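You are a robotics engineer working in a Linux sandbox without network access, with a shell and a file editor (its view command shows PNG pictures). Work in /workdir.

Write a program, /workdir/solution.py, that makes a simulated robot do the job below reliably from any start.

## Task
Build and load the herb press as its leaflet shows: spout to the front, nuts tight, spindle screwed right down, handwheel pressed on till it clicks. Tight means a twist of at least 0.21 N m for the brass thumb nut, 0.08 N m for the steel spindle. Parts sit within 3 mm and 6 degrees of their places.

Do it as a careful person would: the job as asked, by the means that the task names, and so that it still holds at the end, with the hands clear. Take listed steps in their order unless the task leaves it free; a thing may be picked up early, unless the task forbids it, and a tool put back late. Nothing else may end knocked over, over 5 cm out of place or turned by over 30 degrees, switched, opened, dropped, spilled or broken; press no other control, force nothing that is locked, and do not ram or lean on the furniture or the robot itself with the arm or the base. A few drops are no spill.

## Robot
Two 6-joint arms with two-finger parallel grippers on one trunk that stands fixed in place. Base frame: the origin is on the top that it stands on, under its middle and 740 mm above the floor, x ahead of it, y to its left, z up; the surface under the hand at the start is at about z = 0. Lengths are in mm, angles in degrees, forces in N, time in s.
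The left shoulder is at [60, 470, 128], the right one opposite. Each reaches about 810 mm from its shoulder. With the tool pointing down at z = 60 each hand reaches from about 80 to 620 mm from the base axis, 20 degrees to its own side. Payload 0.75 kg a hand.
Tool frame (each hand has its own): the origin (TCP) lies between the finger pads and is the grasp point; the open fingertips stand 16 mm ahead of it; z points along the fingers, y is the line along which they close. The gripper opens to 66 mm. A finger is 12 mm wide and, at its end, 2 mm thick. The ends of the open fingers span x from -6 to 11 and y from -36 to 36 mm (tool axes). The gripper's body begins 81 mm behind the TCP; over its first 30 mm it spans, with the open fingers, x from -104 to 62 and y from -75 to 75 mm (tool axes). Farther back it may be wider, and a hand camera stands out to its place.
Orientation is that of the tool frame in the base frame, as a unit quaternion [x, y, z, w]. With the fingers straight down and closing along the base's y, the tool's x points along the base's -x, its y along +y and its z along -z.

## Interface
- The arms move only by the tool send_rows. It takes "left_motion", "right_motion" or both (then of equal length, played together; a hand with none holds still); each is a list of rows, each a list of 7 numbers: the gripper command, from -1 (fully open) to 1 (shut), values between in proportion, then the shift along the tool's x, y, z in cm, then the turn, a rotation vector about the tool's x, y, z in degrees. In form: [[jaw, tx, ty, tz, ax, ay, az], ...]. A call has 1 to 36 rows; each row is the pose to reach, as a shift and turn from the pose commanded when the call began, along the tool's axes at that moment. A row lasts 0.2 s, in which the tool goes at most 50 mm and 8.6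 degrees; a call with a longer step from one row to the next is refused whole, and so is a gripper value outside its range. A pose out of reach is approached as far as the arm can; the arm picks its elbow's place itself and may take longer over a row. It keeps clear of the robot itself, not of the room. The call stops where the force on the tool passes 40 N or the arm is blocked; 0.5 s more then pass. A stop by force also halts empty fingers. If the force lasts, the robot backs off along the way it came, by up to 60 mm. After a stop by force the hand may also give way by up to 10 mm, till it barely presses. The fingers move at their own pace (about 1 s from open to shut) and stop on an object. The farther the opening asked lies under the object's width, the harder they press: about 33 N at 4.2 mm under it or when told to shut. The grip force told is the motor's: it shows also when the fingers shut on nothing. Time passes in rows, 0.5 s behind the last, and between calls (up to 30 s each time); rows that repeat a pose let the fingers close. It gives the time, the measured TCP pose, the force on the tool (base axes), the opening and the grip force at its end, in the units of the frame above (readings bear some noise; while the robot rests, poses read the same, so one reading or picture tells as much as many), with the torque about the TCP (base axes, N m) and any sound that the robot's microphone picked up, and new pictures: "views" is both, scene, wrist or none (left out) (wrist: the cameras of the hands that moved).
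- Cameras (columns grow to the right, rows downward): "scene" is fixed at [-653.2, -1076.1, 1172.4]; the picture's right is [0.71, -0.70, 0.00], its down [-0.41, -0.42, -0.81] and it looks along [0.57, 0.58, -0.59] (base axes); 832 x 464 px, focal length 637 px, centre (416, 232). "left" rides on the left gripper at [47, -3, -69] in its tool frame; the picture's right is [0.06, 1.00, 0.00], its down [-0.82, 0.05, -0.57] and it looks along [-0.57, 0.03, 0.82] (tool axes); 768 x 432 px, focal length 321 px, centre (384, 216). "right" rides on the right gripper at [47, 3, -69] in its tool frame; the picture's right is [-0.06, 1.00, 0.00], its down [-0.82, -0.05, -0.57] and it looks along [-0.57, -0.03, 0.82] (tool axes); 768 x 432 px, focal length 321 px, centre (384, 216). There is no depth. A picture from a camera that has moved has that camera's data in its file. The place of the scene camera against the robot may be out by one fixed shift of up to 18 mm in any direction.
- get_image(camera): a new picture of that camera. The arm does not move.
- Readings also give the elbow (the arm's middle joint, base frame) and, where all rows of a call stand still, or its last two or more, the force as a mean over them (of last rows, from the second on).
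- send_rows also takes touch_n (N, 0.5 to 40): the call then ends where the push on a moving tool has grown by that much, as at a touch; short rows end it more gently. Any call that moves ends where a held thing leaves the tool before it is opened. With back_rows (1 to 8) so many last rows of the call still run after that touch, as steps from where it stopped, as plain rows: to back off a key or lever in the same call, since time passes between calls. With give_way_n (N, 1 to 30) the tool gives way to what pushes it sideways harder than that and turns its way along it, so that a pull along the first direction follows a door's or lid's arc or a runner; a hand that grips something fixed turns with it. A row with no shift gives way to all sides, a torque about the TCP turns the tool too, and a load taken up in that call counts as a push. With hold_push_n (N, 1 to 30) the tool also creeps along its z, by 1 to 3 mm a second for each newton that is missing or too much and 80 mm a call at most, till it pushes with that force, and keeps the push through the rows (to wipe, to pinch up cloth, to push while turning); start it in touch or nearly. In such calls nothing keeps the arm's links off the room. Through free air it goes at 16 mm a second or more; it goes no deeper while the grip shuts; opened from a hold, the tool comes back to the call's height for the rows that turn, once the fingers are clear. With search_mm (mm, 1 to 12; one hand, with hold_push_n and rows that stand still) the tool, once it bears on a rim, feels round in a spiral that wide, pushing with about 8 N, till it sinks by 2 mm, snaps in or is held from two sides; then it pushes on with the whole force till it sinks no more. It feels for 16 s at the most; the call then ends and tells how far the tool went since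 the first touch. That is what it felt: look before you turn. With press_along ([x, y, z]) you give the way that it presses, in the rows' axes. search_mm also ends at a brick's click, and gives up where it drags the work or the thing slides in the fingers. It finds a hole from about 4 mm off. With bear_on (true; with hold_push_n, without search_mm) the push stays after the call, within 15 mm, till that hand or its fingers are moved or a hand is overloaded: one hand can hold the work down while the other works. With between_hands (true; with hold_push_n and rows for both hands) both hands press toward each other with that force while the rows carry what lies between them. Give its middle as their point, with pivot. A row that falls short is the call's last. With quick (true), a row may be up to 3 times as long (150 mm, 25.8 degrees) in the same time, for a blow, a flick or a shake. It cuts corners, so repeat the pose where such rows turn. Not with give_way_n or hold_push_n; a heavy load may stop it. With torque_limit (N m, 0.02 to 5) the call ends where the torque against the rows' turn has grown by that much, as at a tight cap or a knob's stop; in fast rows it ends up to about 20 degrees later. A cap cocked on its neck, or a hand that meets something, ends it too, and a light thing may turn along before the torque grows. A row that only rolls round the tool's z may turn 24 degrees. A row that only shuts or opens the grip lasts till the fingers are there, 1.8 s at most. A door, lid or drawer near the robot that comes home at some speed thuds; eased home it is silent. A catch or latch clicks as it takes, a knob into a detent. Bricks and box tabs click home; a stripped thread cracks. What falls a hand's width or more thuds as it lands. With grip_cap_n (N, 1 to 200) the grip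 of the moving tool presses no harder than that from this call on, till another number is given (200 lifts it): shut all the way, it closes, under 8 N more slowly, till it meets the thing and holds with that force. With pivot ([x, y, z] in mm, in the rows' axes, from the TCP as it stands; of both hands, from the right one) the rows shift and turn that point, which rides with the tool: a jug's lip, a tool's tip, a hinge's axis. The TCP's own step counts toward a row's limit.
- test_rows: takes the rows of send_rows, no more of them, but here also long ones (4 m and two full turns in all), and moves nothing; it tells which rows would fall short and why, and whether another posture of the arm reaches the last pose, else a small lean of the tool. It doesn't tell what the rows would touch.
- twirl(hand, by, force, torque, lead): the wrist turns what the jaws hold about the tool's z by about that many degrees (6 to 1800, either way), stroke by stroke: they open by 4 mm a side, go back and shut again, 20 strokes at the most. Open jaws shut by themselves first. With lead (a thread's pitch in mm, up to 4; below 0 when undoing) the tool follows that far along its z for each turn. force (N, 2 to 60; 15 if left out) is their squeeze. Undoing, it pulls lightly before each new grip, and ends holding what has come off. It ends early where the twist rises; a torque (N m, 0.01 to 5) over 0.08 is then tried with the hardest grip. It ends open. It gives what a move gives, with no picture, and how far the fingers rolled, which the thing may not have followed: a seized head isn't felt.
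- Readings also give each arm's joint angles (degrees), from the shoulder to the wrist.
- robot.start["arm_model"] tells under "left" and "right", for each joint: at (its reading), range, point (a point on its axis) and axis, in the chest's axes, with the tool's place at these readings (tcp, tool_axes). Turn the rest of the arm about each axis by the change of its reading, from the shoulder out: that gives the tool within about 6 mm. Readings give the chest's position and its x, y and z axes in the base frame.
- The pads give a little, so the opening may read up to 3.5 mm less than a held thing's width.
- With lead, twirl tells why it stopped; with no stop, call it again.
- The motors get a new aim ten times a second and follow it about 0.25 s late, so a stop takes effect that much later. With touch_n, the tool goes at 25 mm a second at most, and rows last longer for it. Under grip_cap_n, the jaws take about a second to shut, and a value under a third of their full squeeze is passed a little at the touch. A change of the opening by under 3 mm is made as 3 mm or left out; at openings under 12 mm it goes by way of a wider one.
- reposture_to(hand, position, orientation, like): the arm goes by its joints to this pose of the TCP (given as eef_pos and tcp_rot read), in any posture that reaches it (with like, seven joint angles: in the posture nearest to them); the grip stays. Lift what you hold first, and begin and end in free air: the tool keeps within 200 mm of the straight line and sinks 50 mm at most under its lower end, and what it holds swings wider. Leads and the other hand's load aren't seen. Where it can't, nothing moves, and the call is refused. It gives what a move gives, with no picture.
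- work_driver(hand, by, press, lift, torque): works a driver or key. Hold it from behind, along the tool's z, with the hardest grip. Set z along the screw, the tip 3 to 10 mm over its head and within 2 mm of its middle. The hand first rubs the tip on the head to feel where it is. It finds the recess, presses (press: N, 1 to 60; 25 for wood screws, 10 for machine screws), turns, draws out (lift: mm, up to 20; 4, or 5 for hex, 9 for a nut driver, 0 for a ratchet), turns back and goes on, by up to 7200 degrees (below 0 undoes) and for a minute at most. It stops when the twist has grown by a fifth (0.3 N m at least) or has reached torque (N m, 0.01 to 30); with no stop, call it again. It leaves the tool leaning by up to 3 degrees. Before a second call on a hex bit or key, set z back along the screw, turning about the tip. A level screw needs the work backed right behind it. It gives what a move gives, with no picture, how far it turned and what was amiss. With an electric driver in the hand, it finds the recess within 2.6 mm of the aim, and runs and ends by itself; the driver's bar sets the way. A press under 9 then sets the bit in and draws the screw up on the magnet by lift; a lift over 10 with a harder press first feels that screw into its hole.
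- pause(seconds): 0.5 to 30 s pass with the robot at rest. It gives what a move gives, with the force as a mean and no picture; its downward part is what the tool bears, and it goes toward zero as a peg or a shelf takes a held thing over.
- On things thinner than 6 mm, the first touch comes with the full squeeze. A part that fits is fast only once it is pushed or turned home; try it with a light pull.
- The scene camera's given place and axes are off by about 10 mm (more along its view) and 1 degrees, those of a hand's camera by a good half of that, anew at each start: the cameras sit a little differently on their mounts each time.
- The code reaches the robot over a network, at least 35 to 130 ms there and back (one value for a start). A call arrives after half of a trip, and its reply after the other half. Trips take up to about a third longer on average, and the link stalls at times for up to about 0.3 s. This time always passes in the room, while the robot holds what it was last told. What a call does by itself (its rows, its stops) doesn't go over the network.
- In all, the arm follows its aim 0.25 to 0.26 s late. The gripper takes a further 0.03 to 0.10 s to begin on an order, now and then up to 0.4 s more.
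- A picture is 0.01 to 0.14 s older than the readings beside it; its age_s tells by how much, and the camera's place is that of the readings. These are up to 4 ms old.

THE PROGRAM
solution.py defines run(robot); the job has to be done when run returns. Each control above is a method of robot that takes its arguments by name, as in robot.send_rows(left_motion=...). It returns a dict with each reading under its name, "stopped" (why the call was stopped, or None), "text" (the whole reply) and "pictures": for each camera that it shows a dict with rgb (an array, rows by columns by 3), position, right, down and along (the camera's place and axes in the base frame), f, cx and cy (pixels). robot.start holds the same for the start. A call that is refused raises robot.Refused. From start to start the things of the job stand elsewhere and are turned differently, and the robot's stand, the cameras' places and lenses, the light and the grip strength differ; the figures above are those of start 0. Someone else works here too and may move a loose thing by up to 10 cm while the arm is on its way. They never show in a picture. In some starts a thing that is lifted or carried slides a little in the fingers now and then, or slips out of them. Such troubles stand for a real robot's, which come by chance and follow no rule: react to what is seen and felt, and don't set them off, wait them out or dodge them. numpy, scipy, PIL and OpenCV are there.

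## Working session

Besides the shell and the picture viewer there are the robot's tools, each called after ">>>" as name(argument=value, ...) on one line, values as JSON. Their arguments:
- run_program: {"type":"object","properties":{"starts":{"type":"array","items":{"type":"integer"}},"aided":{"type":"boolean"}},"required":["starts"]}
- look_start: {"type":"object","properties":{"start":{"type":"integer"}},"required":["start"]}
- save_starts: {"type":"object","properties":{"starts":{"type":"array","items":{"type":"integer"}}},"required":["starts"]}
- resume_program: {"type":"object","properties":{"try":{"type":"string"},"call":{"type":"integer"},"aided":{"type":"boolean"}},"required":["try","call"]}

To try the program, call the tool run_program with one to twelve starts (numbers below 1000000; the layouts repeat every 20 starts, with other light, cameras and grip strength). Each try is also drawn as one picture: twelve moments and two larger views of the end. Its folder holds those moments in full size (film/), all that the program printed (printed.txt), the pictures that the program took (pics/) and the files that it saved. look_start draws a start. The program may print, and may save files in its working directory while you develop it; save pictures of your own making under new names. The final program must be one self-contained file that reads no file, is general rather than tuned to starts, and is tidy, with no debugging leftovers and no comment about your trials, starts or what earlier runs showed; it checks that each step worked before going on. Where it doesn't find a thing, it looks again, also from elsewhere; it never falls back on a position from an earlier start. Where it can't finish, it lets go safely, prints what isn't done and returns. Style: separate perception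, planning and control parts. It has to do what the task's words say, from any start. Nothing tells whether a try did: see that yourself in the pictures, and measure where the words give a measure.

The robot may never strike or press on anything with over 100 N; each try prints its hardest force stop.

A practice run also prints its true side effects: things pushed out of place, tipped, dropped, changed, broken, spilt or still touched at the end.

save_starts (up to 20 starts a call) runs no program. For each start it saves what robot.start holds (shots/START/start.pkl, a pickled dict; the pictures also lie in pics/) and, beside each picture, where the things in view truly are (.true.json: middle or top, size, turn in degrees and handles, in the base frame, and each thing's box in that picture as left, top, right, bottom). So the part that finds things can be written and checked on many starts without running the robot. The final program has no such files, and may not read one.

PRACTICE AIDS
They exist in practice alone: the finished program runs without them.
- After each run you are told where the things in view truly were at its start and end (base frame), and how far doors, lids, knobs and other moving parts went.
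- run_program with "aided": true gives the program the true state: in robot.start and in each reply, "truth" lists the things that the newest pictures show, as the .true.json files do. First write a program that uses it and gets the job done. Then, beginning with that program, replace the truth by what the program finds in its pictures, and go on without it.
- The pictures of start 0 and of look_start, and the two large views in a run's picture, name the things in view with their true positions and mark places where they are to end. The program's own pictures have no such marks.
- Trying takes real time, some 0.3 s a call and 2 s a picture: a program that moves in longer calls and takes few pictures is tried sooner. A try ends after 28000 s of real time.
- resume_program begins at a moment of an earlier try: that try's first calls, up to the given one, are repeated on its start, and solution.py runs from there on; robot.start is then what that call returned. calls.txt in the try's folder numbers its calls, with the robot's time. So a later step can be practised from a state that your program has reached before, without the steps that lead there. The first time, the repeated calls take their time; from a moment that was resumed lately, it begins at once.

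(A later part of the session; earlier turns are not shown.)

```bash
cd /workdir && cat src/f_skills.py src/g_job.py
```

```text
# ======================================================================================
# Control: picking, inserting, screwing and pressing
# ======================================================================================

class Worker:
    """The two arms and what they can do. One works while the other waits at its side."""

    SURVEY = ((130, 230, 270, 0, -6, 0), (240, 240, 280, 0, 0, 0), (340, 260, 280, 0, 5, 0),
              (420, 240, 290, 0, 20, 0), (340, 90, 290, -10, 25, 0), (290, 60, 260, -30, 0, 0),
              (170, 70, 260, -20, 0, 0), (340, 130, 250, -60, 0, -60), (330, 100, 240, -60, 0, 70))
    REST = (270, 450, 270, 0, 0, 0)
    SEARCH_VIEWS = ((260, 30, 0), (260, 30, 45), (260, 30, -45), (330, 40, 0))
    INSPECTION_RISE, STROKE, SINK = 55.0, 160 * DEG, 1.1
    NEAR_MISSES = ((0, 0), (0, 0), (-1, 0), (1, 0), (0, 1), (0, -1), (-1.4, 1.4), (1.4, -1.4), (1.4, 1.4), (-1.4, -1.4))

    def __init__(self, robot):
        self.arms = [Arm(robot, side) for side in ("left", "right")]
        self.scene = self.planner = self.hold = None
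        self.busy = None

    # ---- getting about

    @staticmethod
    def station(arm, x, y, z, yaw, pitch, roll):
        """A pose of the left tool, mirrored for the right."""
        side = np.sign(arm.linkage.shoulder[1])
        axes = rot_z(side * yaw * DEG) @ rot_y(-pitch * DEG) @ FINGERS_DOWN @ rot_z(side * roll * DEG)
        return frame((x, side * y, z), axes)

    def travel(self, arm, tool):
        if self.busy not in (None, arm):
            self.rest(self.busy)
        self.busy = arm
        if not arm.swing(self.planner.route(arm, tool, self.hold)):
            self.check_hold(arm)
            raise Trouble(f"the {arm.side} arm was stopped: {arm.reply['stopped']}")

    def rest(self, arm):
        self.travel(arm, self.station(arm, *self.REST))
        self.busy = None

    def look(self, arm):
        shot = arm.look()
        self.scene.sight(shot)
        return shot

    # ---- finding things

    def survey(self):
        """Looks over the table with both hands, and finds the base and the parts."""
        shots = {}
        self.arms[1].swing([self.arms[1].calibration.joints(self.station(self.arms[1], *self.REST))])
        for arm in self.arms:
            shots[arm] = []
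            for station in self.SURVEY:
                arm.swing([arm.calibration.joints(self.station(arm, *station))])
                shots[arm].append(arm.look())
            arm.swing([arm.calibration.joints(self.station(arm, *self.REST))])
        self.scene = first_scene([(arm.camera, shots[arm]) for arm in self.arms])
        self.planner = Planner(self.scene, self.arms)

    def nearest_arms(self, point):
        return sorted(self.arms, key=lambda arm: np.linalg.norm(point - arm.linkage.shoulder) - 90 * (arm is self.busy))

    def view(self, arm, point, distance, slant, heading=None):
        """A shot of a point; None if the hand can't get to such a view of it."""
        tool = self.planner.viewpoint(arm, point, distance, slant * DEG, heading)
        if tool is None:
            return None
        self.travel(arm, tool)
        return self.look(arm)

    def search(self, thing):
        """Looks for a thing around where it was last, from more and more places, and then all over the table."""
        scene, kind, spot = self.scene, thing.kind, thing.middle * [1, 1, 0]
        thing.pose = frame(spot + 1000 * UP)
        known, shots, found = scene.bodies(thing), [], []
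        for arm, (distance, slant, heading) in itertools.product(self.nearest_arms(spot), self.SEARCH_VIEWS):
            arm.set_gap(FULL_GAP)
            shots += filter(None, [self.view(arm, spot, distance, slant, heading)])
            if len(shots) > 1:
                found = find_things(shots, kind, 1, kind.rests, known, spot[:2] - 170, spot[:2] + 170)
                if found and found[0][0] > 0.45:
                    break
        else:
            for arm, station in itertools.product(self.arms, self.SURVEY[:7]):
                self.travel(arm, self.station(arm, *station))
                shots.append(self.look(arm))
            found = find_things(shots, kind, 1, kind.rests, known)
        if not found:
            raise Trouble(f"the {kind.name} was not found")
        thing.pose = found[0][1].pose

    # ---- picking

    def pick(self, thing, move):
        arm, grasp, kind = move.arm, move.grasp, thing.kind
        gap = opening(grasp)
        _, pose = self.planner.best_twin(arm, kind, thing.pose, grasp.pose, gap, Obstacles(self.scene, thing), 12)
        if pose is None:
            raise Trouble(f"the {kind.name} can't be reached")
        twin = inverse(thing.pose) @ pose
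        depth = thing.body.bounds[1][2] - Body(finger_shape(round(gap)), pose @ grasp.pose).bounds[0][2]
        arm.set_gap(gap)
        self.travel(arm, shifted(pose @ grasp.pose, (depth + 28) * UP))
        for shift in ((3, 3, 1.5), (1, 1, 0.8)):
            turn = (0.2, 0.2, 0.1 if kind.round and tilt_of(thing.pose) < 0.3 else 3 * shift[0] / 2)
            seen = self.scene.locate(self.look(arm), thing, shift, turn)
            if seen is None:
                raise Lost(thing, "is not where it was")
            thing.pose = seen
            tool = thing.pose @ twin @ grasp.pose
            arm.align(shifted(tool, depth * UP), FINGERTIPS, 5, across=1.8, turn=1.5, tries=3)
        arm.align(tool, FINGERTIPS, 4, across=0.6 if kind in (NUT, SPINDLE) else 1.2, turn=0.7, tries=5)
        arm.dip(FINGERTIPS, carry(tool, FINGERTIPS)[2])
        thing.pose = thing.pose @ twin
        hold = Hold(thing, grasp, arm.pose)
        arm.set_gap(0)
        if not -4.5 < arm.gap - grasp.width < 3:
            arm.set_gap(gap)
            arm.glide(shifted(tool, (depth + 10) * UP))
            raise Lost(thing, "was missed by the fingers")
        self.hold = hold
        return hold

    def lift(self, arm, rise):
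        arm.glide(shifted(arm.pose, rise * UP), step=12)
        self.check_hold(arm)

    def check_hold(self, arm):
        """Makes sure that what the hand held is still in it."""
        hold = self.hold
        if hold is not None:
            hold.thing.pose = arm.pose @ hold.grip
            if arm.gap < max(hold.grasp.width - 6, 0.8) or "left the tool" in arm.heard:
                self.hold = None
                raise Lost(hold.thing, "slipped from the fingers")

    # ---- placing

    def bring(self, arm, goal, entry):
        """Carries the held thing to above its goal; gives the twin of the goal that it faces."""
        hold = self.hold
        _, goal = self.planner.best_twin(arm, hold.thing.kind, goal, inverse(hold.grip), opening(hold.grasp),
                                         Obstacles(self.scene, hold.thing), entry + 4 - goal[2, 3])
        if goal is None:
            raise Trouble(f"the {hold.thing.kind.name} can't be brought to its place as it is held")
        self.travel(arm, hold.tool_for(shifted(goal, (entry + self.INSPECTION_RISE - goal[2, 3]) * UP)))
        return goal

    def watch_hold(self, arm):
        self.check_hold(arm)
        self.hold.measure(self.look(arm))

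    def steer(self, arm, pose, across=0.5):
        """Brings the held thing to just above a pose, from where it can dip down to it."""
        hold = self.hold
        turn = max(across, 0.35 if hold.thing.kind is BEAM else 0.7)
        arm.align(hold.tool_for(pose), hold.foot, 4.5, across, turn)
        self.check_hold(arm)

    def lower(self, arm, goal):
        """Lowers the held thing straight down to a goal; tells whether it got there."""
        hold = self.hold
        while True:
            level = max(goal[2, 3], arm.height(hold.foot) - 20)
            if arm.height(hold.foot) > level + 6:
                arm.glide(hold.tool_for(shifted(goal, (level + 2 - goal[2, 3]) * UP)), step=4, learn=0)
            short = arm.dip(hold.foot, level, within=0.5 if level == goal[2, 3] else 4)
            self.check_hold(arm)
            if short > 4 or level == goal[2, 3]:
                return short < 2.2

    def insert(self, arm, goal, entry):
        """Finds the way into a fit from above it, and lowers the held thing to its goal."""
        for attempt, miss in enumerate(self.NEAR_MISSES):
            mouth = shifted(goal, (*miss, entry - 1 - goal[2, 3]))
            if attempt % 2 == 0:
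                self.inspect(arm, mouth)
            self.steer(arm, mouth, 2.0)
            if self.hold.seems_to_have_slid(self.look(arm)):
                self.inspect(arm, mouth)
            self.steer(arm, mouth)
            inside = max(entry - 6, goal[2, 3])
            if arm.dip(self.hold.foot, inside) < 2.2 and (inside == goal[2, 3] or self.lower(arm, goal)):
                return
            arm.glide(self.hold.tool_for(shifted(mouth, 8 * UP)), step=8)
        raise Trouble(f"the {self.hold.thing.kind.name} does not go into its place")

    def inspect(self, arm, mouth):
        """Looks at the held thing from so high up that what it goes into isn't behind it in the picture."""
        if arm.height(self.hold.foot) < mouth[2, 3] + self.INSPECTION_RISE - 15:
            arm.glide(self.hold.tool_for(shifted(mouth, self.INSPECTION_RISE * UP)))
        self.watch_hold(arm)

    def let_go(self, arm):
        """Opens the fingers and draws the hand back."""
        hold, self.hold = self.hold, None
        hold.thing.pose = arm.pose @ hold.grip
        arm.set_gap(min(hold.grasp.width + 9, FULL_GAP))
        self.withdraw(arm, hold.thing)

    def withdraw(self, arm, thing):
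        depth = thing.body.bounds[1][2] - Body(finger_shape(round(arm.gap)), arm.pose).bounds[0][2]
        if thing.kind is PILLAR and thing.pose[2, 3] > 6:
            depth += ROD_TOP - BEAM_TOP + 18
        arm.renew_aim()
        arm.glide(shifted(arm.pose, (max(depth, 0) + 22) * UP), step=8)

    def put_down(self, arm, goal):
        """Stands the held thing on the table."""
        thing = self.hold.thing
        goal = self.bring(arm, goal, goal[2, 3])
        self.watch_hold(arm)
        self.steer(arm, goal, 2.0)
        arm.dip(self.hold.foot, goal[2, 3] - 1.5, press=3)
        self.let_go(arm)
        thing.pose = goal

    # ---- screwing and pressing

    def screw(self, arm, twist):
        """Runs the held thing down its thread, stroke by stroke, till it takes this twist."""
        hold = self.hold
        for _ in range(45):
            free = arm.roll(self.STROKE, 10, self.SINK, torque_limit=0.1)
            self.check_hold(arm)
            if not free and self._tighten(arm, twist):
                return
            self._regrip(arm)
        raise Trouble(f"the {hold.thing.kind.name} does not get tight")

    def _regrip(self, arm):
        """Turns the open fingers back round the thing, and shuts them on it where it now is."""
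        hold = self.hold
        thing = hold.thing
        thing.pose = frame(shifted(thing.pose, -self.SINK * UP)[:3, 3])
        arm.set_gap(hold.grasp.width + 11)
        arm.renew_aim()
        arm.roll(-self.STROKE, 22)
        seen = self.scene.locate(self.look(arm), thing, (0.4, 0.4, 1.5), (0.1, 0.1, 0.1))
        if seen is not None:
            thing.pose[2, 3] = seen[2, 3]
        pinch = carry(inverse(hold.grasp.pose), hold.grasp.pinch)
        miss = carry(thing.pose, hold.grasp.pinch) - carry(arm.pose, pinch)
        if np.linalg.norm(miss[:2]) > 2.2 or miss[2] > 3:
            arm.align(shifted(arm.pose, miss), pinch, 1.5, across=1.0, turn=1.5, tries=3)
        arm.dip(pinch, carry(thing.pose, hold.grasp.pinch)[2], within=1.2, press=2)
        arm.set_gap(0)

    def _tighten(self, arm, twist):
        """Turns on by small steps; tells whether the twist came to well above the one asked."""
        twists = [0.0]
        while arm.q[5] < self.STROKE + 6 * DEG and len(twists) < 24:
            arm.roll(arm.q[5] + 3.5 * DEG, 4)
            twists.append(arm.twist)
            if np.mean(twists[-2:]) > twist + 0.11:
                return True
        return False

    def press(self, arm):
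        """Pushes down, harder and harder, till there is a click; tells whether there was one."""
        for _ in range(14):
            arm.push(-2.5 * UP)
            if "click" in arm.heard:
                return True
            if arm.thrust > 33 or arm.reply["stopped"]:
                break
        return False
# ======================================================================================
# The job
# ======================================================================================

def place_of(scene, step):
    """Where a step's part is to sit: on the base's axes, centred on the part that takes it."""
    pose = scene.base @ frame(step.place)
    if step.on is not None:
        under = scene.in_press(step.on)
        pose[:2, 3] = carry(under.pose, (0, 0, under.kind.height * (under.kind in (CYLINDER, SPINDLE))))[:2]
    return pose


def fit_part(worker, step):
    scene, planner = worker.scene, worker.planner
    place = place_of(scene, step)
    goal = shifted(place, ((step.release or step.place[2]) - step.place[2]) * UP)
    things = scene.loose(step.kind)
    while True:
        plans = [(*planner.carry(thing, goal, step.entry + 6 - goal[2, 3]), thing) for thing in things]
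        _, move, thing = min(plans, key=lambda plan: plan[0])
        arm = move.arm
        worker.pick(thing, move)
        worker.lift(arm, 45 if step.kind in (SPINDLE, PILLAR) else 28)
        worker.watch_hold(arm)
        if move.final:
            break
        worker.put_down(arm, move.goal)
        things = [thing]
    goal = worker.bring(arm, goal, step.entry)
    if step.kind is HANDWHEEL:
        worker.insert(arm, shifted(goal, (step.entry - goal[2, 3]) * UP), step.entry)
        worker.press(arm)
    else:
        worker.insert(arm, goal, step.entry)
    if step.twist:
        if worker.hold.off_axis:
            worker.let_go(arm)
            thing.pose = shifted(goal, (thing.pose[2, 3] - goal[2, 3]) * UP)
            move = planner.regrasp(thing, 9 * DEG)
            arm = move.arm
            worker.pick(thing, move)
        thing.pose = shifted(goal, (thing.pose[2, 3] - goal[2, 3]) * UP)
        worker.screw(arm, step.twist)
    worker.let_go(arm)
    thing.pose = shifted(goal, (place[2, 3] - goal[2, 3]) * UP)
    seen = scene.locate(worker.look(arm), thing, (1.5, 1.5, 1.5), (1, 1, 1))
    if seen is not None:
        thing.pose = seen
    scene.fitted.append(thing)


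def run(robot):
    worker = Worker(robot)
    try:
        worker.survey()
        for step in LEAFLET:
            for _ in range(3):
                try:
                    fit_part(worker, step)
                    break
                except Lost as lost:
                    print(lost)
                    worker.search(lost.thing)
        worker.rest(worker.busy)
    except Trouble as trouble:
        print(f"Not done: {trouble}.")
```

```bash
cd /workdir && cat src/b2_things.py src/b1_robot_model.py src/c4_scene.py
```

```text
# ======================================================================================
# Models: the press and its parts (each with its origin at the middle of its underside)
# ======================================================================================

PLATE_TOP, BOARD_TOP, PEDESTAL_TOP = 14.0, 10.0, 22.0
ROD_Y, ROD_TOP = 72.0, 142.5
BLUE, BRASS = (-1, 0, 1), (1, 0.7, -1.2)


def base_shapes():
    """The blue plate with its lugs, and the rods, pins and bolts on it."""
    plate, fittings = Shape(BLUE, 2.5).slab((-57.2, 57.2), (-94, 94), (3.5, PLATE_TOP - 1)), Shape()
    for side in (-1, 1):
        plate.solid(block((-11.7, 11.7), (side * 94, side * 115.3), (0, 4.8)))
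        for z in (1, 4.8):
            plate.line((-11.7, side * 115.3, z), (11.7, side * 115.3, z))
            for x in (-11.7, 11.7):
                plate.line((x, side * 115.3, z), (x, side * 95, z))
        rod = (0, side * ROD_Y)
        fittings.solid(Tube(3.76, PLATE_TOP, ROD_TOP - 1, at=rod)).barrel(3.76, (*rod, 15), (*rod, 138))
        fittings.ring(3.06, ROD_TOP, rod).ring(4.6, 7.6, (0, side * 105.7))
        for pin in ((-37.76, side * 37.76), (37.76, side * 37.76)):
            fittings.solid(Tube(3, 13, 20, at=pin)).ring(3, 13, pin).barrel(3, (*pin, 13), (*pin, 18))
    return plate, fittings


BASE_SHAPES = base_shapes()


def pan_shape():
    shape = Shape(None, 2.0).solid(Tube(48.9, 0, 19.5, 46), Tube(48, 0, 5), Tube(2.5, 0, 8.7),
                                   block((-70, -49), (-4, 4), (8.5, 16.5)))
    return shape.ring(48.9, 19.5).ring(46, 19.5).ring(44.6, 5).ring(2.8, 9).barrel(5.3, (-69, 0, 12.5), (-51, 0, 12.5))


def sieve_shape():
    return Shape(BRASS).drum(29.94, 0, 10, 27.2).solid(Tube(29, 0, 4.8, 4.47)).ring(4.47, 4.8).ring(26.2, 4.8)


def cylinder_shape():
    shape = Shape().solid(Tube(25.4, 0, 57, 23.3), Tube(25.4, 57, 60, 24.7)).barrel(25.4, (0, 0, 2), (0, 0, 58))
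    return shape.ring(25.35, 60).ring(23.3, 57).ring(23.3, 0).ring(25.4, 0.5)


def bag_shape():
    return Shape((-0.3, -0.6, -1), ripple=0.2, soft=True).drum(21.4, 4.5, 15.2).solid(Tube(17, 0, 19.5))


def divider_shape():
    return Shape((1, 1, 1)).solid(Tube(22, 1.45, 5.3)).ring(22, 5.3).ring(22, 1.45)


def ram_shape():
    shape = Shape().solid(Tube(22.33, 0, 8.5), Tube(9.08, 0, 29.2))
    return shape.ring(22.33, 8.5).ring(9.08, 8.5).ring(7.95, 30).barrel(9.08, (0, 0, 10), (0, 0, 29))


def pillar_shape():
    shape = Shape((-1, -1, -1)).solid(Tube(8.84, 0, 97.5, 5.7))
    return shape.ring(8.84, 97.5).ring(5.7, 98).ring(8.84, 0.5).barrel(8.84, (0, 0, 1), (0, 0, 97))


def beam_shape():
    shape = Shape(BLUE, 2.0).slab((-13.9, 13.9), (-87.9, 87.9), (1, 18)).ring(6.42, 18, tinted=False)
    return shape.ring(4.77, 18, (0, ROD_Y), False).ring(4.77, 18, (0, -ROD_Y), False)


def nut_shape():
    return Shape(BRASS, 1.0).drum(13.6, 5.5, 14.6, 3.66).solid(Tube(8, 0, 6, 3.66))


def spindle_shape():
    shape = Shape(None, 1.0).drum(12.5, 51.2, 64.7).solid(Tube(4.7, 60, 74), Tube(5.5, 25, 52), Tube(4.7, 0.5, 30))
    shape.barrel(4.7, (0, 0, 65), (0, 0, 74)).barrel(5.5, (0, 0, 28), (0, 0, 47)).barrel(4.7, (0, 0, 3), (0, 0, 22))
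    return shape.ring(3.9, 75)


def handwheel_shape():
    return Shape((1, -1, -0.5), ripple=0.55).drum(26.7, 5, 15.8).solid(Tube(25.3, 5, 18), Tube(10, 0, 6)).ring(25.3, 18)


@dataclass
class Grasp:
    """A pose of the tool in a part's frame; pinch is the point between the pads there."""
    pose: np.ndarray
    pinch: np.ndarray
    width: float
    lean: float


def grasps(top, depth, width, leans=(0, 8, 16, 25, 35, 45), off=0.0, turns=(0,), pad=3.4):
    """Grasps from above that reach depth below the top of two faces, leaning about the closing line."""
    found = []
    for turn, lean, flip in itertools.product(turns, sorted({*leans, *np.negative(leans)}), (0, np.pi)[:1 + (off > 0)]):
        pinch = rot_z(turn * DEG) @ [0, off, top - depth / 2]
        axes = rot_z(turn * DEG + flip) @ rot_y(-lean * DEG) @ FINGERS_DOWN
        found.append(Grasp(frame(pinch - axes @ [pad, 0, FINGERTIP - depth / 2], axes), pinch, width, lean * DEG))
    return found


def twins(count, height=None):
    """The motions that lay a part onto itself: turns about its axis, and end over end if its height is given."""
    turns = [frame(rotation=rot_z(2 * np.pi * k / count)) for k in range(count)]
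    return turns + [frame((0, 0, height), rot_y(np.pi)) @ turn for turn in turns if height]


def lying(lift, tilt=90):
    return frame((0, 0, lift), rot_y(tilt * DEG))


@dataclass(eq=False)
class Kind:
    """What is known of a sort of part.

    face is the height of the surface that shows best from above and tone the range of its
    colour; level is what the part is laid out on, and tipped are its other ways of resting.
    The outline of some flat parts doesn't tell how they tilt.
    """
    name: str
    shape: Shape
    radius: float
    height: float
    face: float
    tone: tuple
    twins: list
    grasps: list
    level: float = 0.0
    tipped: tuple = ()
    tilt_shows: bool = True

    @property
    def round(self):
        return len(self.twins) > 4

    @property
    def rests(self):
        """The poses, but for place and heading, in which the part may be found."""
        levels = {0.0, BOARD_TOP, self.level}
        return [frame(z * UP) for z in levels] + [shifted(rest, z * UP) for rest in self.tipped for z in (0, BOARD_TOP)]

    @property
    def span(self):
        """The distance from its middle to its farthest point."""
        return np.linalg.norm(self.shape.corners - [0, 0, self.height / 2], axis=1).max()


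# Ranges of redness, blueness and brightness, as logarithms against the table's wood.
WOOD = (-0.04, 0.04), (-0.06, 0.06), (-0.4, 0.4)
SHADED_WOOD = (-0.05, 0.04), (-0.07, 0.07), (-1.5, -0.4)
DARK_WOOD = (0.09, 0.22), (-0.14, 0.02), (-1.1, -0.4)
STEEL = (-0.2, -0.1), (0.12, 0.32), (-0.55, 0.6)
WHITE = (-0.2, -0.07), (0.14, 0.34), (0.1, 0.7)
BLACK = (-0.2, 0.0), (0.0, 0.32), (-2.5, -0.7)
YELLOW = (0.0, 0.2), (-1.15, -0.6), (-0.9, 0.5)
BROWN = (0.14, 0.27), (-0.45, -0.26), (-1.2, -0.45)
DEEP_BLUE = (-0.75, -0.38), (0.48, 0.8), (-0.9, 0.2)
RED = (0.6, 1.2), (0.03, 0.28), (-1.4, -0.2)

PAN = Kind("drip pan", pan_shape(), 49, 20, 14, STEEL, twins(1),
           grasps(19.5, 11, 3, (0, 10, 20, 30), 47.5, range(0, 360, 12)))
SIEVE = Kind("sieve", sieve_shape(), 30, 10, 8, YELLOW, twins(24), grasps(10, 7, 60, (0, 8, 16, 25)), PEDESTAL_TOP)
CYLINDER = Kind("cylinder", cylinder_shape(), 25.5, 60, 59, SHADED_WOOD, twins(24, 60), grasps(60, 20, 51),
                tipped=(lying(25.5),))
BAG = Kind("herb bag", bag_shape(), 22, 20, 19, BROWN, twins(24, 20), grasps(19, 11, 43), tipped=(lying(21.5),),
           tilt_shows=False)
DIVIDER = Kind("divider", divider_shape(), 22, 6, 5.3, WHITE, twins(24, 6), grasps(6, 4.2, 44, (0, 8, 16)), PEDESTAL_TOP,
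               tilt_shows=False)
RAM = Kind("ram", ram_shape(), 22.5, 30, 8.5, STEEL, twins(24), grasps(30, 15, 18))
PILLAR = Kind("pillar", pillar_shape(), 9, 98, 95, BLACK, twins(24, 98), grasps(98, 24, 18), BOARD_TOP, (lying(9),))
BEAM = Kind("crossbeam", beam_shape(), 88, 18, 17, DEEP_BLUE, twins(2, 18), grasps(18, 14, 28, (0, 8, 16, 25), turns=(90,)))
NUT = Kind("thumb nut", nut_shape(), 14, 15, 14, YELLOW, twins(24), grasps(15, 11, 28, (0, 3, 8, 16, 25), pad=0),
           BOARD_TOP, tilt_shows=False)
SPINDLE = Kind("spindle", spindle_shape(), 13, 75, 64.7, STEEL, twins(24),
               grasps(64.7, 12, 25.5, (0, 2, 4, 8, 16, 25, 35, 45, 55, 68, 81), pad=0), BOARD_TOP, (lying(4.7, 81),))
HANDWHEEL = Kind("handwheel", handwheel_shape(), 27.5, 18, 16, RED, twins(24), grasps(17, 12, 54, (0, 8, 16, 25)))
KIT = (PAN, BEAM, CYLINDER, SIEVE, HANDWHEEL, BAG, BAG, DIVIDER, RAM, PILLAR, PILLAR, NUT, NUT, SPINDLE)


@dataclass(eq=False)
class Thing:
    """A part and where it is believed to be."""
    kind: Kind
    pose: np.ndarray

    @property
    def body(self):
        return Body(self.kind.shape, self.pose)

    @property
    def middle(self):
        return carry(self.pose, (0, 0, self.kind.height / 2))


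@dataclass
class Step:
    """One picture of the leaflet: a part, its place on the base, and how it gets there.

    It is centred on the part of the kind `on`, first meets anything at the height `entry`,
    and is let go at the height `release`, if that is above its place.
    """
    kind: Kind
    place: tuple
    entry: float
    on: Kind = None
    release: float = None
    twist: float = None


CYLINDER_FLOOR, CYLINDER_TOP, BEAM_TOP = 23.0, 83.0, 130.0
LEAFLET = (
    Step(PAN, (0, 0, PLATE_TOP), 22),
    Step(SIEVE, (0, 0, 18), 23, PAN),
    Step(CYLINDER, (0, 0, CYLINDER_FLOOR), 28, SIEVE),
    Step(BAG, (0, 0, CYLINDER_FLOOR), CYLINDER_TOP, CYLINDER, CYLINDER_TOP - 6.5),
    Step(DIVIDER, (0, 0, CYLINDER_FLOOR + 20), CYLINDER_TOP, CYLINDER, CYLINDER_TOP - 0.8),
    Step(BAG, (0, 0, CYLINDER_FLOOR + 26), CYLINDER_TOP, CYLINDER, CYLINDER_TOP - 6.5),
    Step(RAM, (0, 0, CYLINDER_FLOOR + 46), CYLINDER_TOP, CYLINDER),
    Step(PILLAR, (0, ROD_Y, PLATE_TOP), ROD_TOP),
    Step(PILLAR, (0, -ROD_Y, PLATE_TOP), ROD_TOP),
    Step(BEAM, (0, 0, BEAM_TOP - 18), ROD_TOP),
    Step(NUT, (0, ROD_Y, BEAM_TOP), ROD_TOP, release=ROD_TOP - 5, twist=0.21),
    Step(NUT, (0, -ROD_Y, BEAM_TOP), ROD_TOP, release=ROD_TOP - 5, twist=0.21),
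    Step(SPINDLE, (0, 0, CYLINDER_FLOOR + 76), BEAM_TOP, BEAM, BEAM_TOP - 22, twist=0.08),
    Step(HANDWHEEL, (0, 0, CYLINDER_FLOOR + 76 + 65), CYLINDER_FLOOR + 76 + 75, SPINDLE),
)
# ======================================================================================
# Models: the robot
# ======================================================================================

FULL_GAP = 66.0
FINGERTIP = 16.0
FINGERTIPS = np.array([0, 0, FINGERTIP - 4])
FINGERS_DOWN = np.diag([-1.0, 1.0, -1.0])


def camera_mount(side):
    """The nominal pose of a hand's camera in its tool frame."""
    sign = 1 if side == "left" else -1
    along = unit([-0.5735, sign * 0.0345, 0.8185])
    down = unit(np.cross(along, [sign * 0.06, 0.9982, 0]))
    return frame([47.8, -sign * 2.8, -68.1], np.c_[np.cross(down, along), down, along])


def finger_solids(gap):
    solids = []
    for side in (-1, 1):
        tip = [(x, y, FINGERTIP) for x in (-1.5, 8.4) for y in (0, 1.85)]
        knuckle = [(x, y, -35) for x in (-20.2, 18.5) for y in (5.2, 24.4)]
        heel = [(x, y, -52) for x in (-28, 28) for y in (3, 30)]
        root = [(x, y, -81) for x in (-22, 22) for y in (3, 30)]
        for corners in (tip + knuckle, knuckle + heel + root):
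            solids.append(Hull([(x, side * (gap / 2 + y), z) for x, y, z in corners]))
    return solids


@functools.lru_cache(maxsize=200)
def finger_shape(gap):
    """The fingers at an opening, with the edges that the hand's own camera sees."""
    shape = Shape((-1, -1, -1), 1.0).solid(*finger_solids(gap))
    for side in (-1, 1):
        inner, outer = side * gap / 2, side * (gap / 2 + 1.85)
        shape.line((-2.1, inner + side * 0.16, 14.5), (-19.6, inner + side * 5.08, -33.5))
        shape.line((0.0, inner, FINGERTIP), (6.9, inner, FINGERTIP))
        shape.line((8.7, outer + side * 0.68, 14.5), (15.5, outer + side * 15.75, -19.7))
    return shape


# The gripper behind its fingers, in the tool frame: rail, camera, the housing opposite it, and wrist.
PALM = Shape().solid(block((-26, 26), (-75, 75), (-118, -81)), block((36, 64), (-16, 16), (-92, -62)),
                     block((-106, -30), (-24, 24), (-158, -100)), block((-34, 40), (-34, 34), (-230, -81)))
POLE = [Body(Shape().solid(Tube(48, 0, 45))), Body(Shape().solid(Tube(24, 0, 620)), frame(rotation=rot_y(-12 * DEG)))]


class Linkage:
    """The kinematics of one arm: waist, shoulder, elbow and a wrist whose three axes meet."""

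    UPPER_ARM, CRANK, FOREARM, HAND, REACH = 305.85, 11.227 * DEG, 300.0, 199.8, 599.0
    LOW = np.array([-76, -90, 0, -120, 9, -172]) * DEG
    HIGH = np.array([76, 68, 165, 120, 124, 172]) * DEG

    def __init__(self, shoulder):
        self.shoulder = np.array(shoulder, float)

    def chain(self, q):
        """The tool's pose, and a point on and the direction of each joint's axis."""
        waist = rot_z(q[0])
        elbow = self.shoulder + self.UPPER_ARM * waist @ rot_y(q[1] + self.CRANK)[:, 2]
        forearm = waist @ rot_y(q[1] + q[2])
        wrist = elbow + self.FOREARM * forearm[:, 2]
        rolled = forearm @ rot_z(q[3])
        tool = rolled @ rot_y(q[4]) @ rot_z(q[5])
        points = np.array([self.shoulder, self.shoulder, elbow, wrist, wrist, wrist])
        axes = np.array([UP, waist[:, 1], waist[:, 1], forearm[:, 2], rolled[:, 1], tool[:, 2]])
        return frame(wrist + self.HAND * tool[:, 2], tool), points, axes

    def forward(self, q):
        return self.chain(q)[0]

    def jacobian(self, q, point=None):
        """The twist at a point (the TCP if none is given) that each joint causes."""
        pose, points, axes = self.chain(q)
        return np.vstack([np.cross(axes, (pose[:3, 3] if point is None else point) - points).T, axes.T])

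    def solve(self, pose):
        """The joint angles for a tool pose, elbow up; beyond reach the arm is stretched out."""
        wrist = self.wrist(pose) - self.shoulder
        upper, fore = self.UPPER_ARM, self.FOREARM
        bend = math.acos(min(max((wrist @ wrist - upper ** 2 - fore ** 2) / (2 * upper * fore), -1), 1))
        waist = math.atan2(wrist[1], wrist[0])
        lean = (math.atan2(math.hypot(wrist[0], wrist[1]), wrist[2])
                - math.atan2(fore * math.sin(bend), upper + fore * math.cos(bend)))
        rest = (rot_z(waist) @ rot_y(lean + bend)).T @ pose[:3, :3]
        return np.array([waist, lean - self.CRANK, bend + self.CRANK, math.atan2(rest[1, 2], rest[0, 2]),
                         math.acos(min(max(rest[2, 2], -1), 1)), math.atan2(rest[2, 1], -rest[2, 0])])

    def wrist(self, pose):
        return pose[:3, 3] - self.HAND * pose[:3, 2]

    def leant(self, pose, pivot):
        """The pose, leant about a point as little as it takes for the wrist to be within reach."""
        home, back = self.shoulder - pivot, self.wrist(pose) - pivot
        most = (home @ home + back @ back - self.REACH ** 2) / (2 * np.linalg.norm(home) * np.linalg.norm(back))
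        excess = np.arccos(np.clip(unit(home) @ unit(back), -1, 1)) - np.arccos(np.clip(most, -1, 1))
        return pose if excess <= 0 else motion(np.r_[0, 0, 0, excess * unit(np.cross(back, home))], pivot) @ pose
# ======================================================================================
# Perception: keeping track of the scene
# ======================================================================================

class Trouble(Exception):
    """A step did not work."""


class Lost(Trouble):
    """A thing is not where it was believed to be."""

    def __init__(self, thing, why):
        super().__init__(f"the {thing.kind.name} {why}")
        self.thing = thing


class Scene:
    """All that is known of the table: the base, the parts and the rest."""

    def __init__(self, base):
        self.base = base
        self.things, self.fitted = [], []
        self.table = None

    def bodies(self, without=None):
        return base_bodies(self.base) + [thing.body for thing in self.things if thing is not without]

    def blockers(self, shot, point, without=None):
        """The known bodies that are near enough to the line of sight to hide what is around a point."""
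        line = np.linspace(shot.eye, point, 12)
        return [body for body in self.bodies(without) if body.distance(line).min() < 130]

    def loose(self, kind):
        return [thing for thing in self.things if thing.kind is kind and thing not in self.fitted]

    def in_press(self, kind):
        return [thing for thing in self.fitted if thing.kind is kind][-1]

    def sight(self, shot):
        """Lets a hand take its bearings from the base, if its shot shows enough of it."""
        around = [thing.body for thing in self.things if np.linalg.norm(thing.middle - self.base[:3, 3]) < 330]
        return sight_base(shot, self.base, around)

    def locate(self, shot, thing, shift, turn):
        """Fits a thing that may be off by so many mm and degrees; gives its pose, or None if it isn't there."""
        blockers = self.blockers(shot, thing.middle, thing)
        cov = spread(shift, turn) + shot.doubt(thing.middle)
        fit = fit_bodies(shot, [thing.body], thing.middle, cov, blockers, width=6, size_doubt=0.01)
        seen = Thing(thing.kind, fit.motion @ thing.pose)
        colour = face_likeness(shot, seen, blockers)
        return seen.pose if fit.score > 0.33 and fit.count > 25 and (colour is None or colour > 0.2) else None


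class Hold:
    """A thing in a hand; grip is its pose in the tool frame."""

    FIRM, SLID = spread((0.8, 0.3, 0.7), (0.5, 1.2, 1.5)), spread((3, 0.4, 4), (0.7, 5, 2))

    def __init__(self, thing, grasp, tool):
        self.thing, self.grasp = thing, grasp
        planned = inverse(grasp.pose)
        pinch = carry(planned, grasp.pinch)
        actual = inverse(tool) @ thing.pose
        twist = np.r_[carry(actual, grasp.pinch) - pinch, twist_between(planned, actual)[3:]]
        self.grip = motion(twist * [1, 0, 1, 0, 1, 0], pinch) @ planned

    @property
    def foot(self):
        """The middle of the thing's underside, in the tool frame."""
        return self.grip[:3, 3]

    @property
    def off_axis(self):
        """Whether a roll of the hand would do more than turn the thing about its own axis."""
        return np.linalg.norm(carry(self.grip, self.grasp.pinch)[:2]) > 2.5 or self.grip[2, 2] > -np.cos(4.5 * DEG)

    def tool_for(self, pose):
        return pose @ inverse(self.grip)

    def _fits(self, shot):
        """The fits of the thing to a shot, if it sits as expected and if it has slid."""
        pose = shot.tool @ self.grip
        axes = linalg.block_diag(*[shot.tool[:3, :3]] * 2) * np.repeat([1, 1 if self.thing.kind.tilt_shows else 0.05], 3)
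        return [fit_bodies(shot, [Body(self.thing.kind.shape, pose)], carry(pose, self.grasp.pinch),
                           axes @ cov @ axes.T, width=width, size_doubt=0.006)
                for cov, width in ((self.FIRM, 2.5), (self.SLID, 9))]

    def measure(self, shot):
        """Sees how the thing sits between the fingers; tells whether it could be made out."""
        firm, slid = self._fits(shot)
        fit = slid if slid.score > firm.score + 0.08 else firm
        if fit.score > 0.25:
            self.grip = inverse(shot.tool) @ fit.motion @ shot.tool @ self.grip
        self.thing.pose = shot.tool @ self.grip
        return fit.score > 0.25

    def seems_to_have_slid(self, shot):
        firm, slid = self._fits(shot)
        return slid.score > 1.35 * firm.score


def first_scene(sweeps):
    """Makes sense of the first shots, which are given as (camera, its shots) for each hand."""
    roughs = []
    for camera, shots in sweeps:
        camera.learn_mount(shots[:5])
        for shot in shots:
            shot.update()
        learn_wood(camera, shots)
        roughs.append(blue_plate(shots))
    found = [pose for pose in roughs if pose is not None]
    if not found:
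        raise Trouble("the base of the press was not found")
    base = displaced(found[0], twist_between(found[0], found[-1]) / 2)
    for (camera, shots), rough in zip(sweeps, roughs):
        if not calibrate(camera, shots, base if rough is None else rough, base):
            raise Trouble(f"the {camera.side} hand can't make out the base of the press")
    shift = -np.mean([camera.calibration.values[10:13] for camera, _ in sweeps], axis=0) * [1, 1, 0]
    scene, every = Scene(shifted(base, shift)), []
    for camera, shots in sweeps:
        camera.calibration.move_world(shift)
        every += shots
    for shot in every:
        shot.update()
    for kind, count in Counter(KIT).items():
        rests = [frame(kind.level * UP), *kind.tipped * (kind is SPINDLE)]
        scene.things += [thing for _, thing in find_things(every, kind, count, rests, scene.bodies())]
    scene.table = TableMap(every, scene.bodies())
    return scene
```

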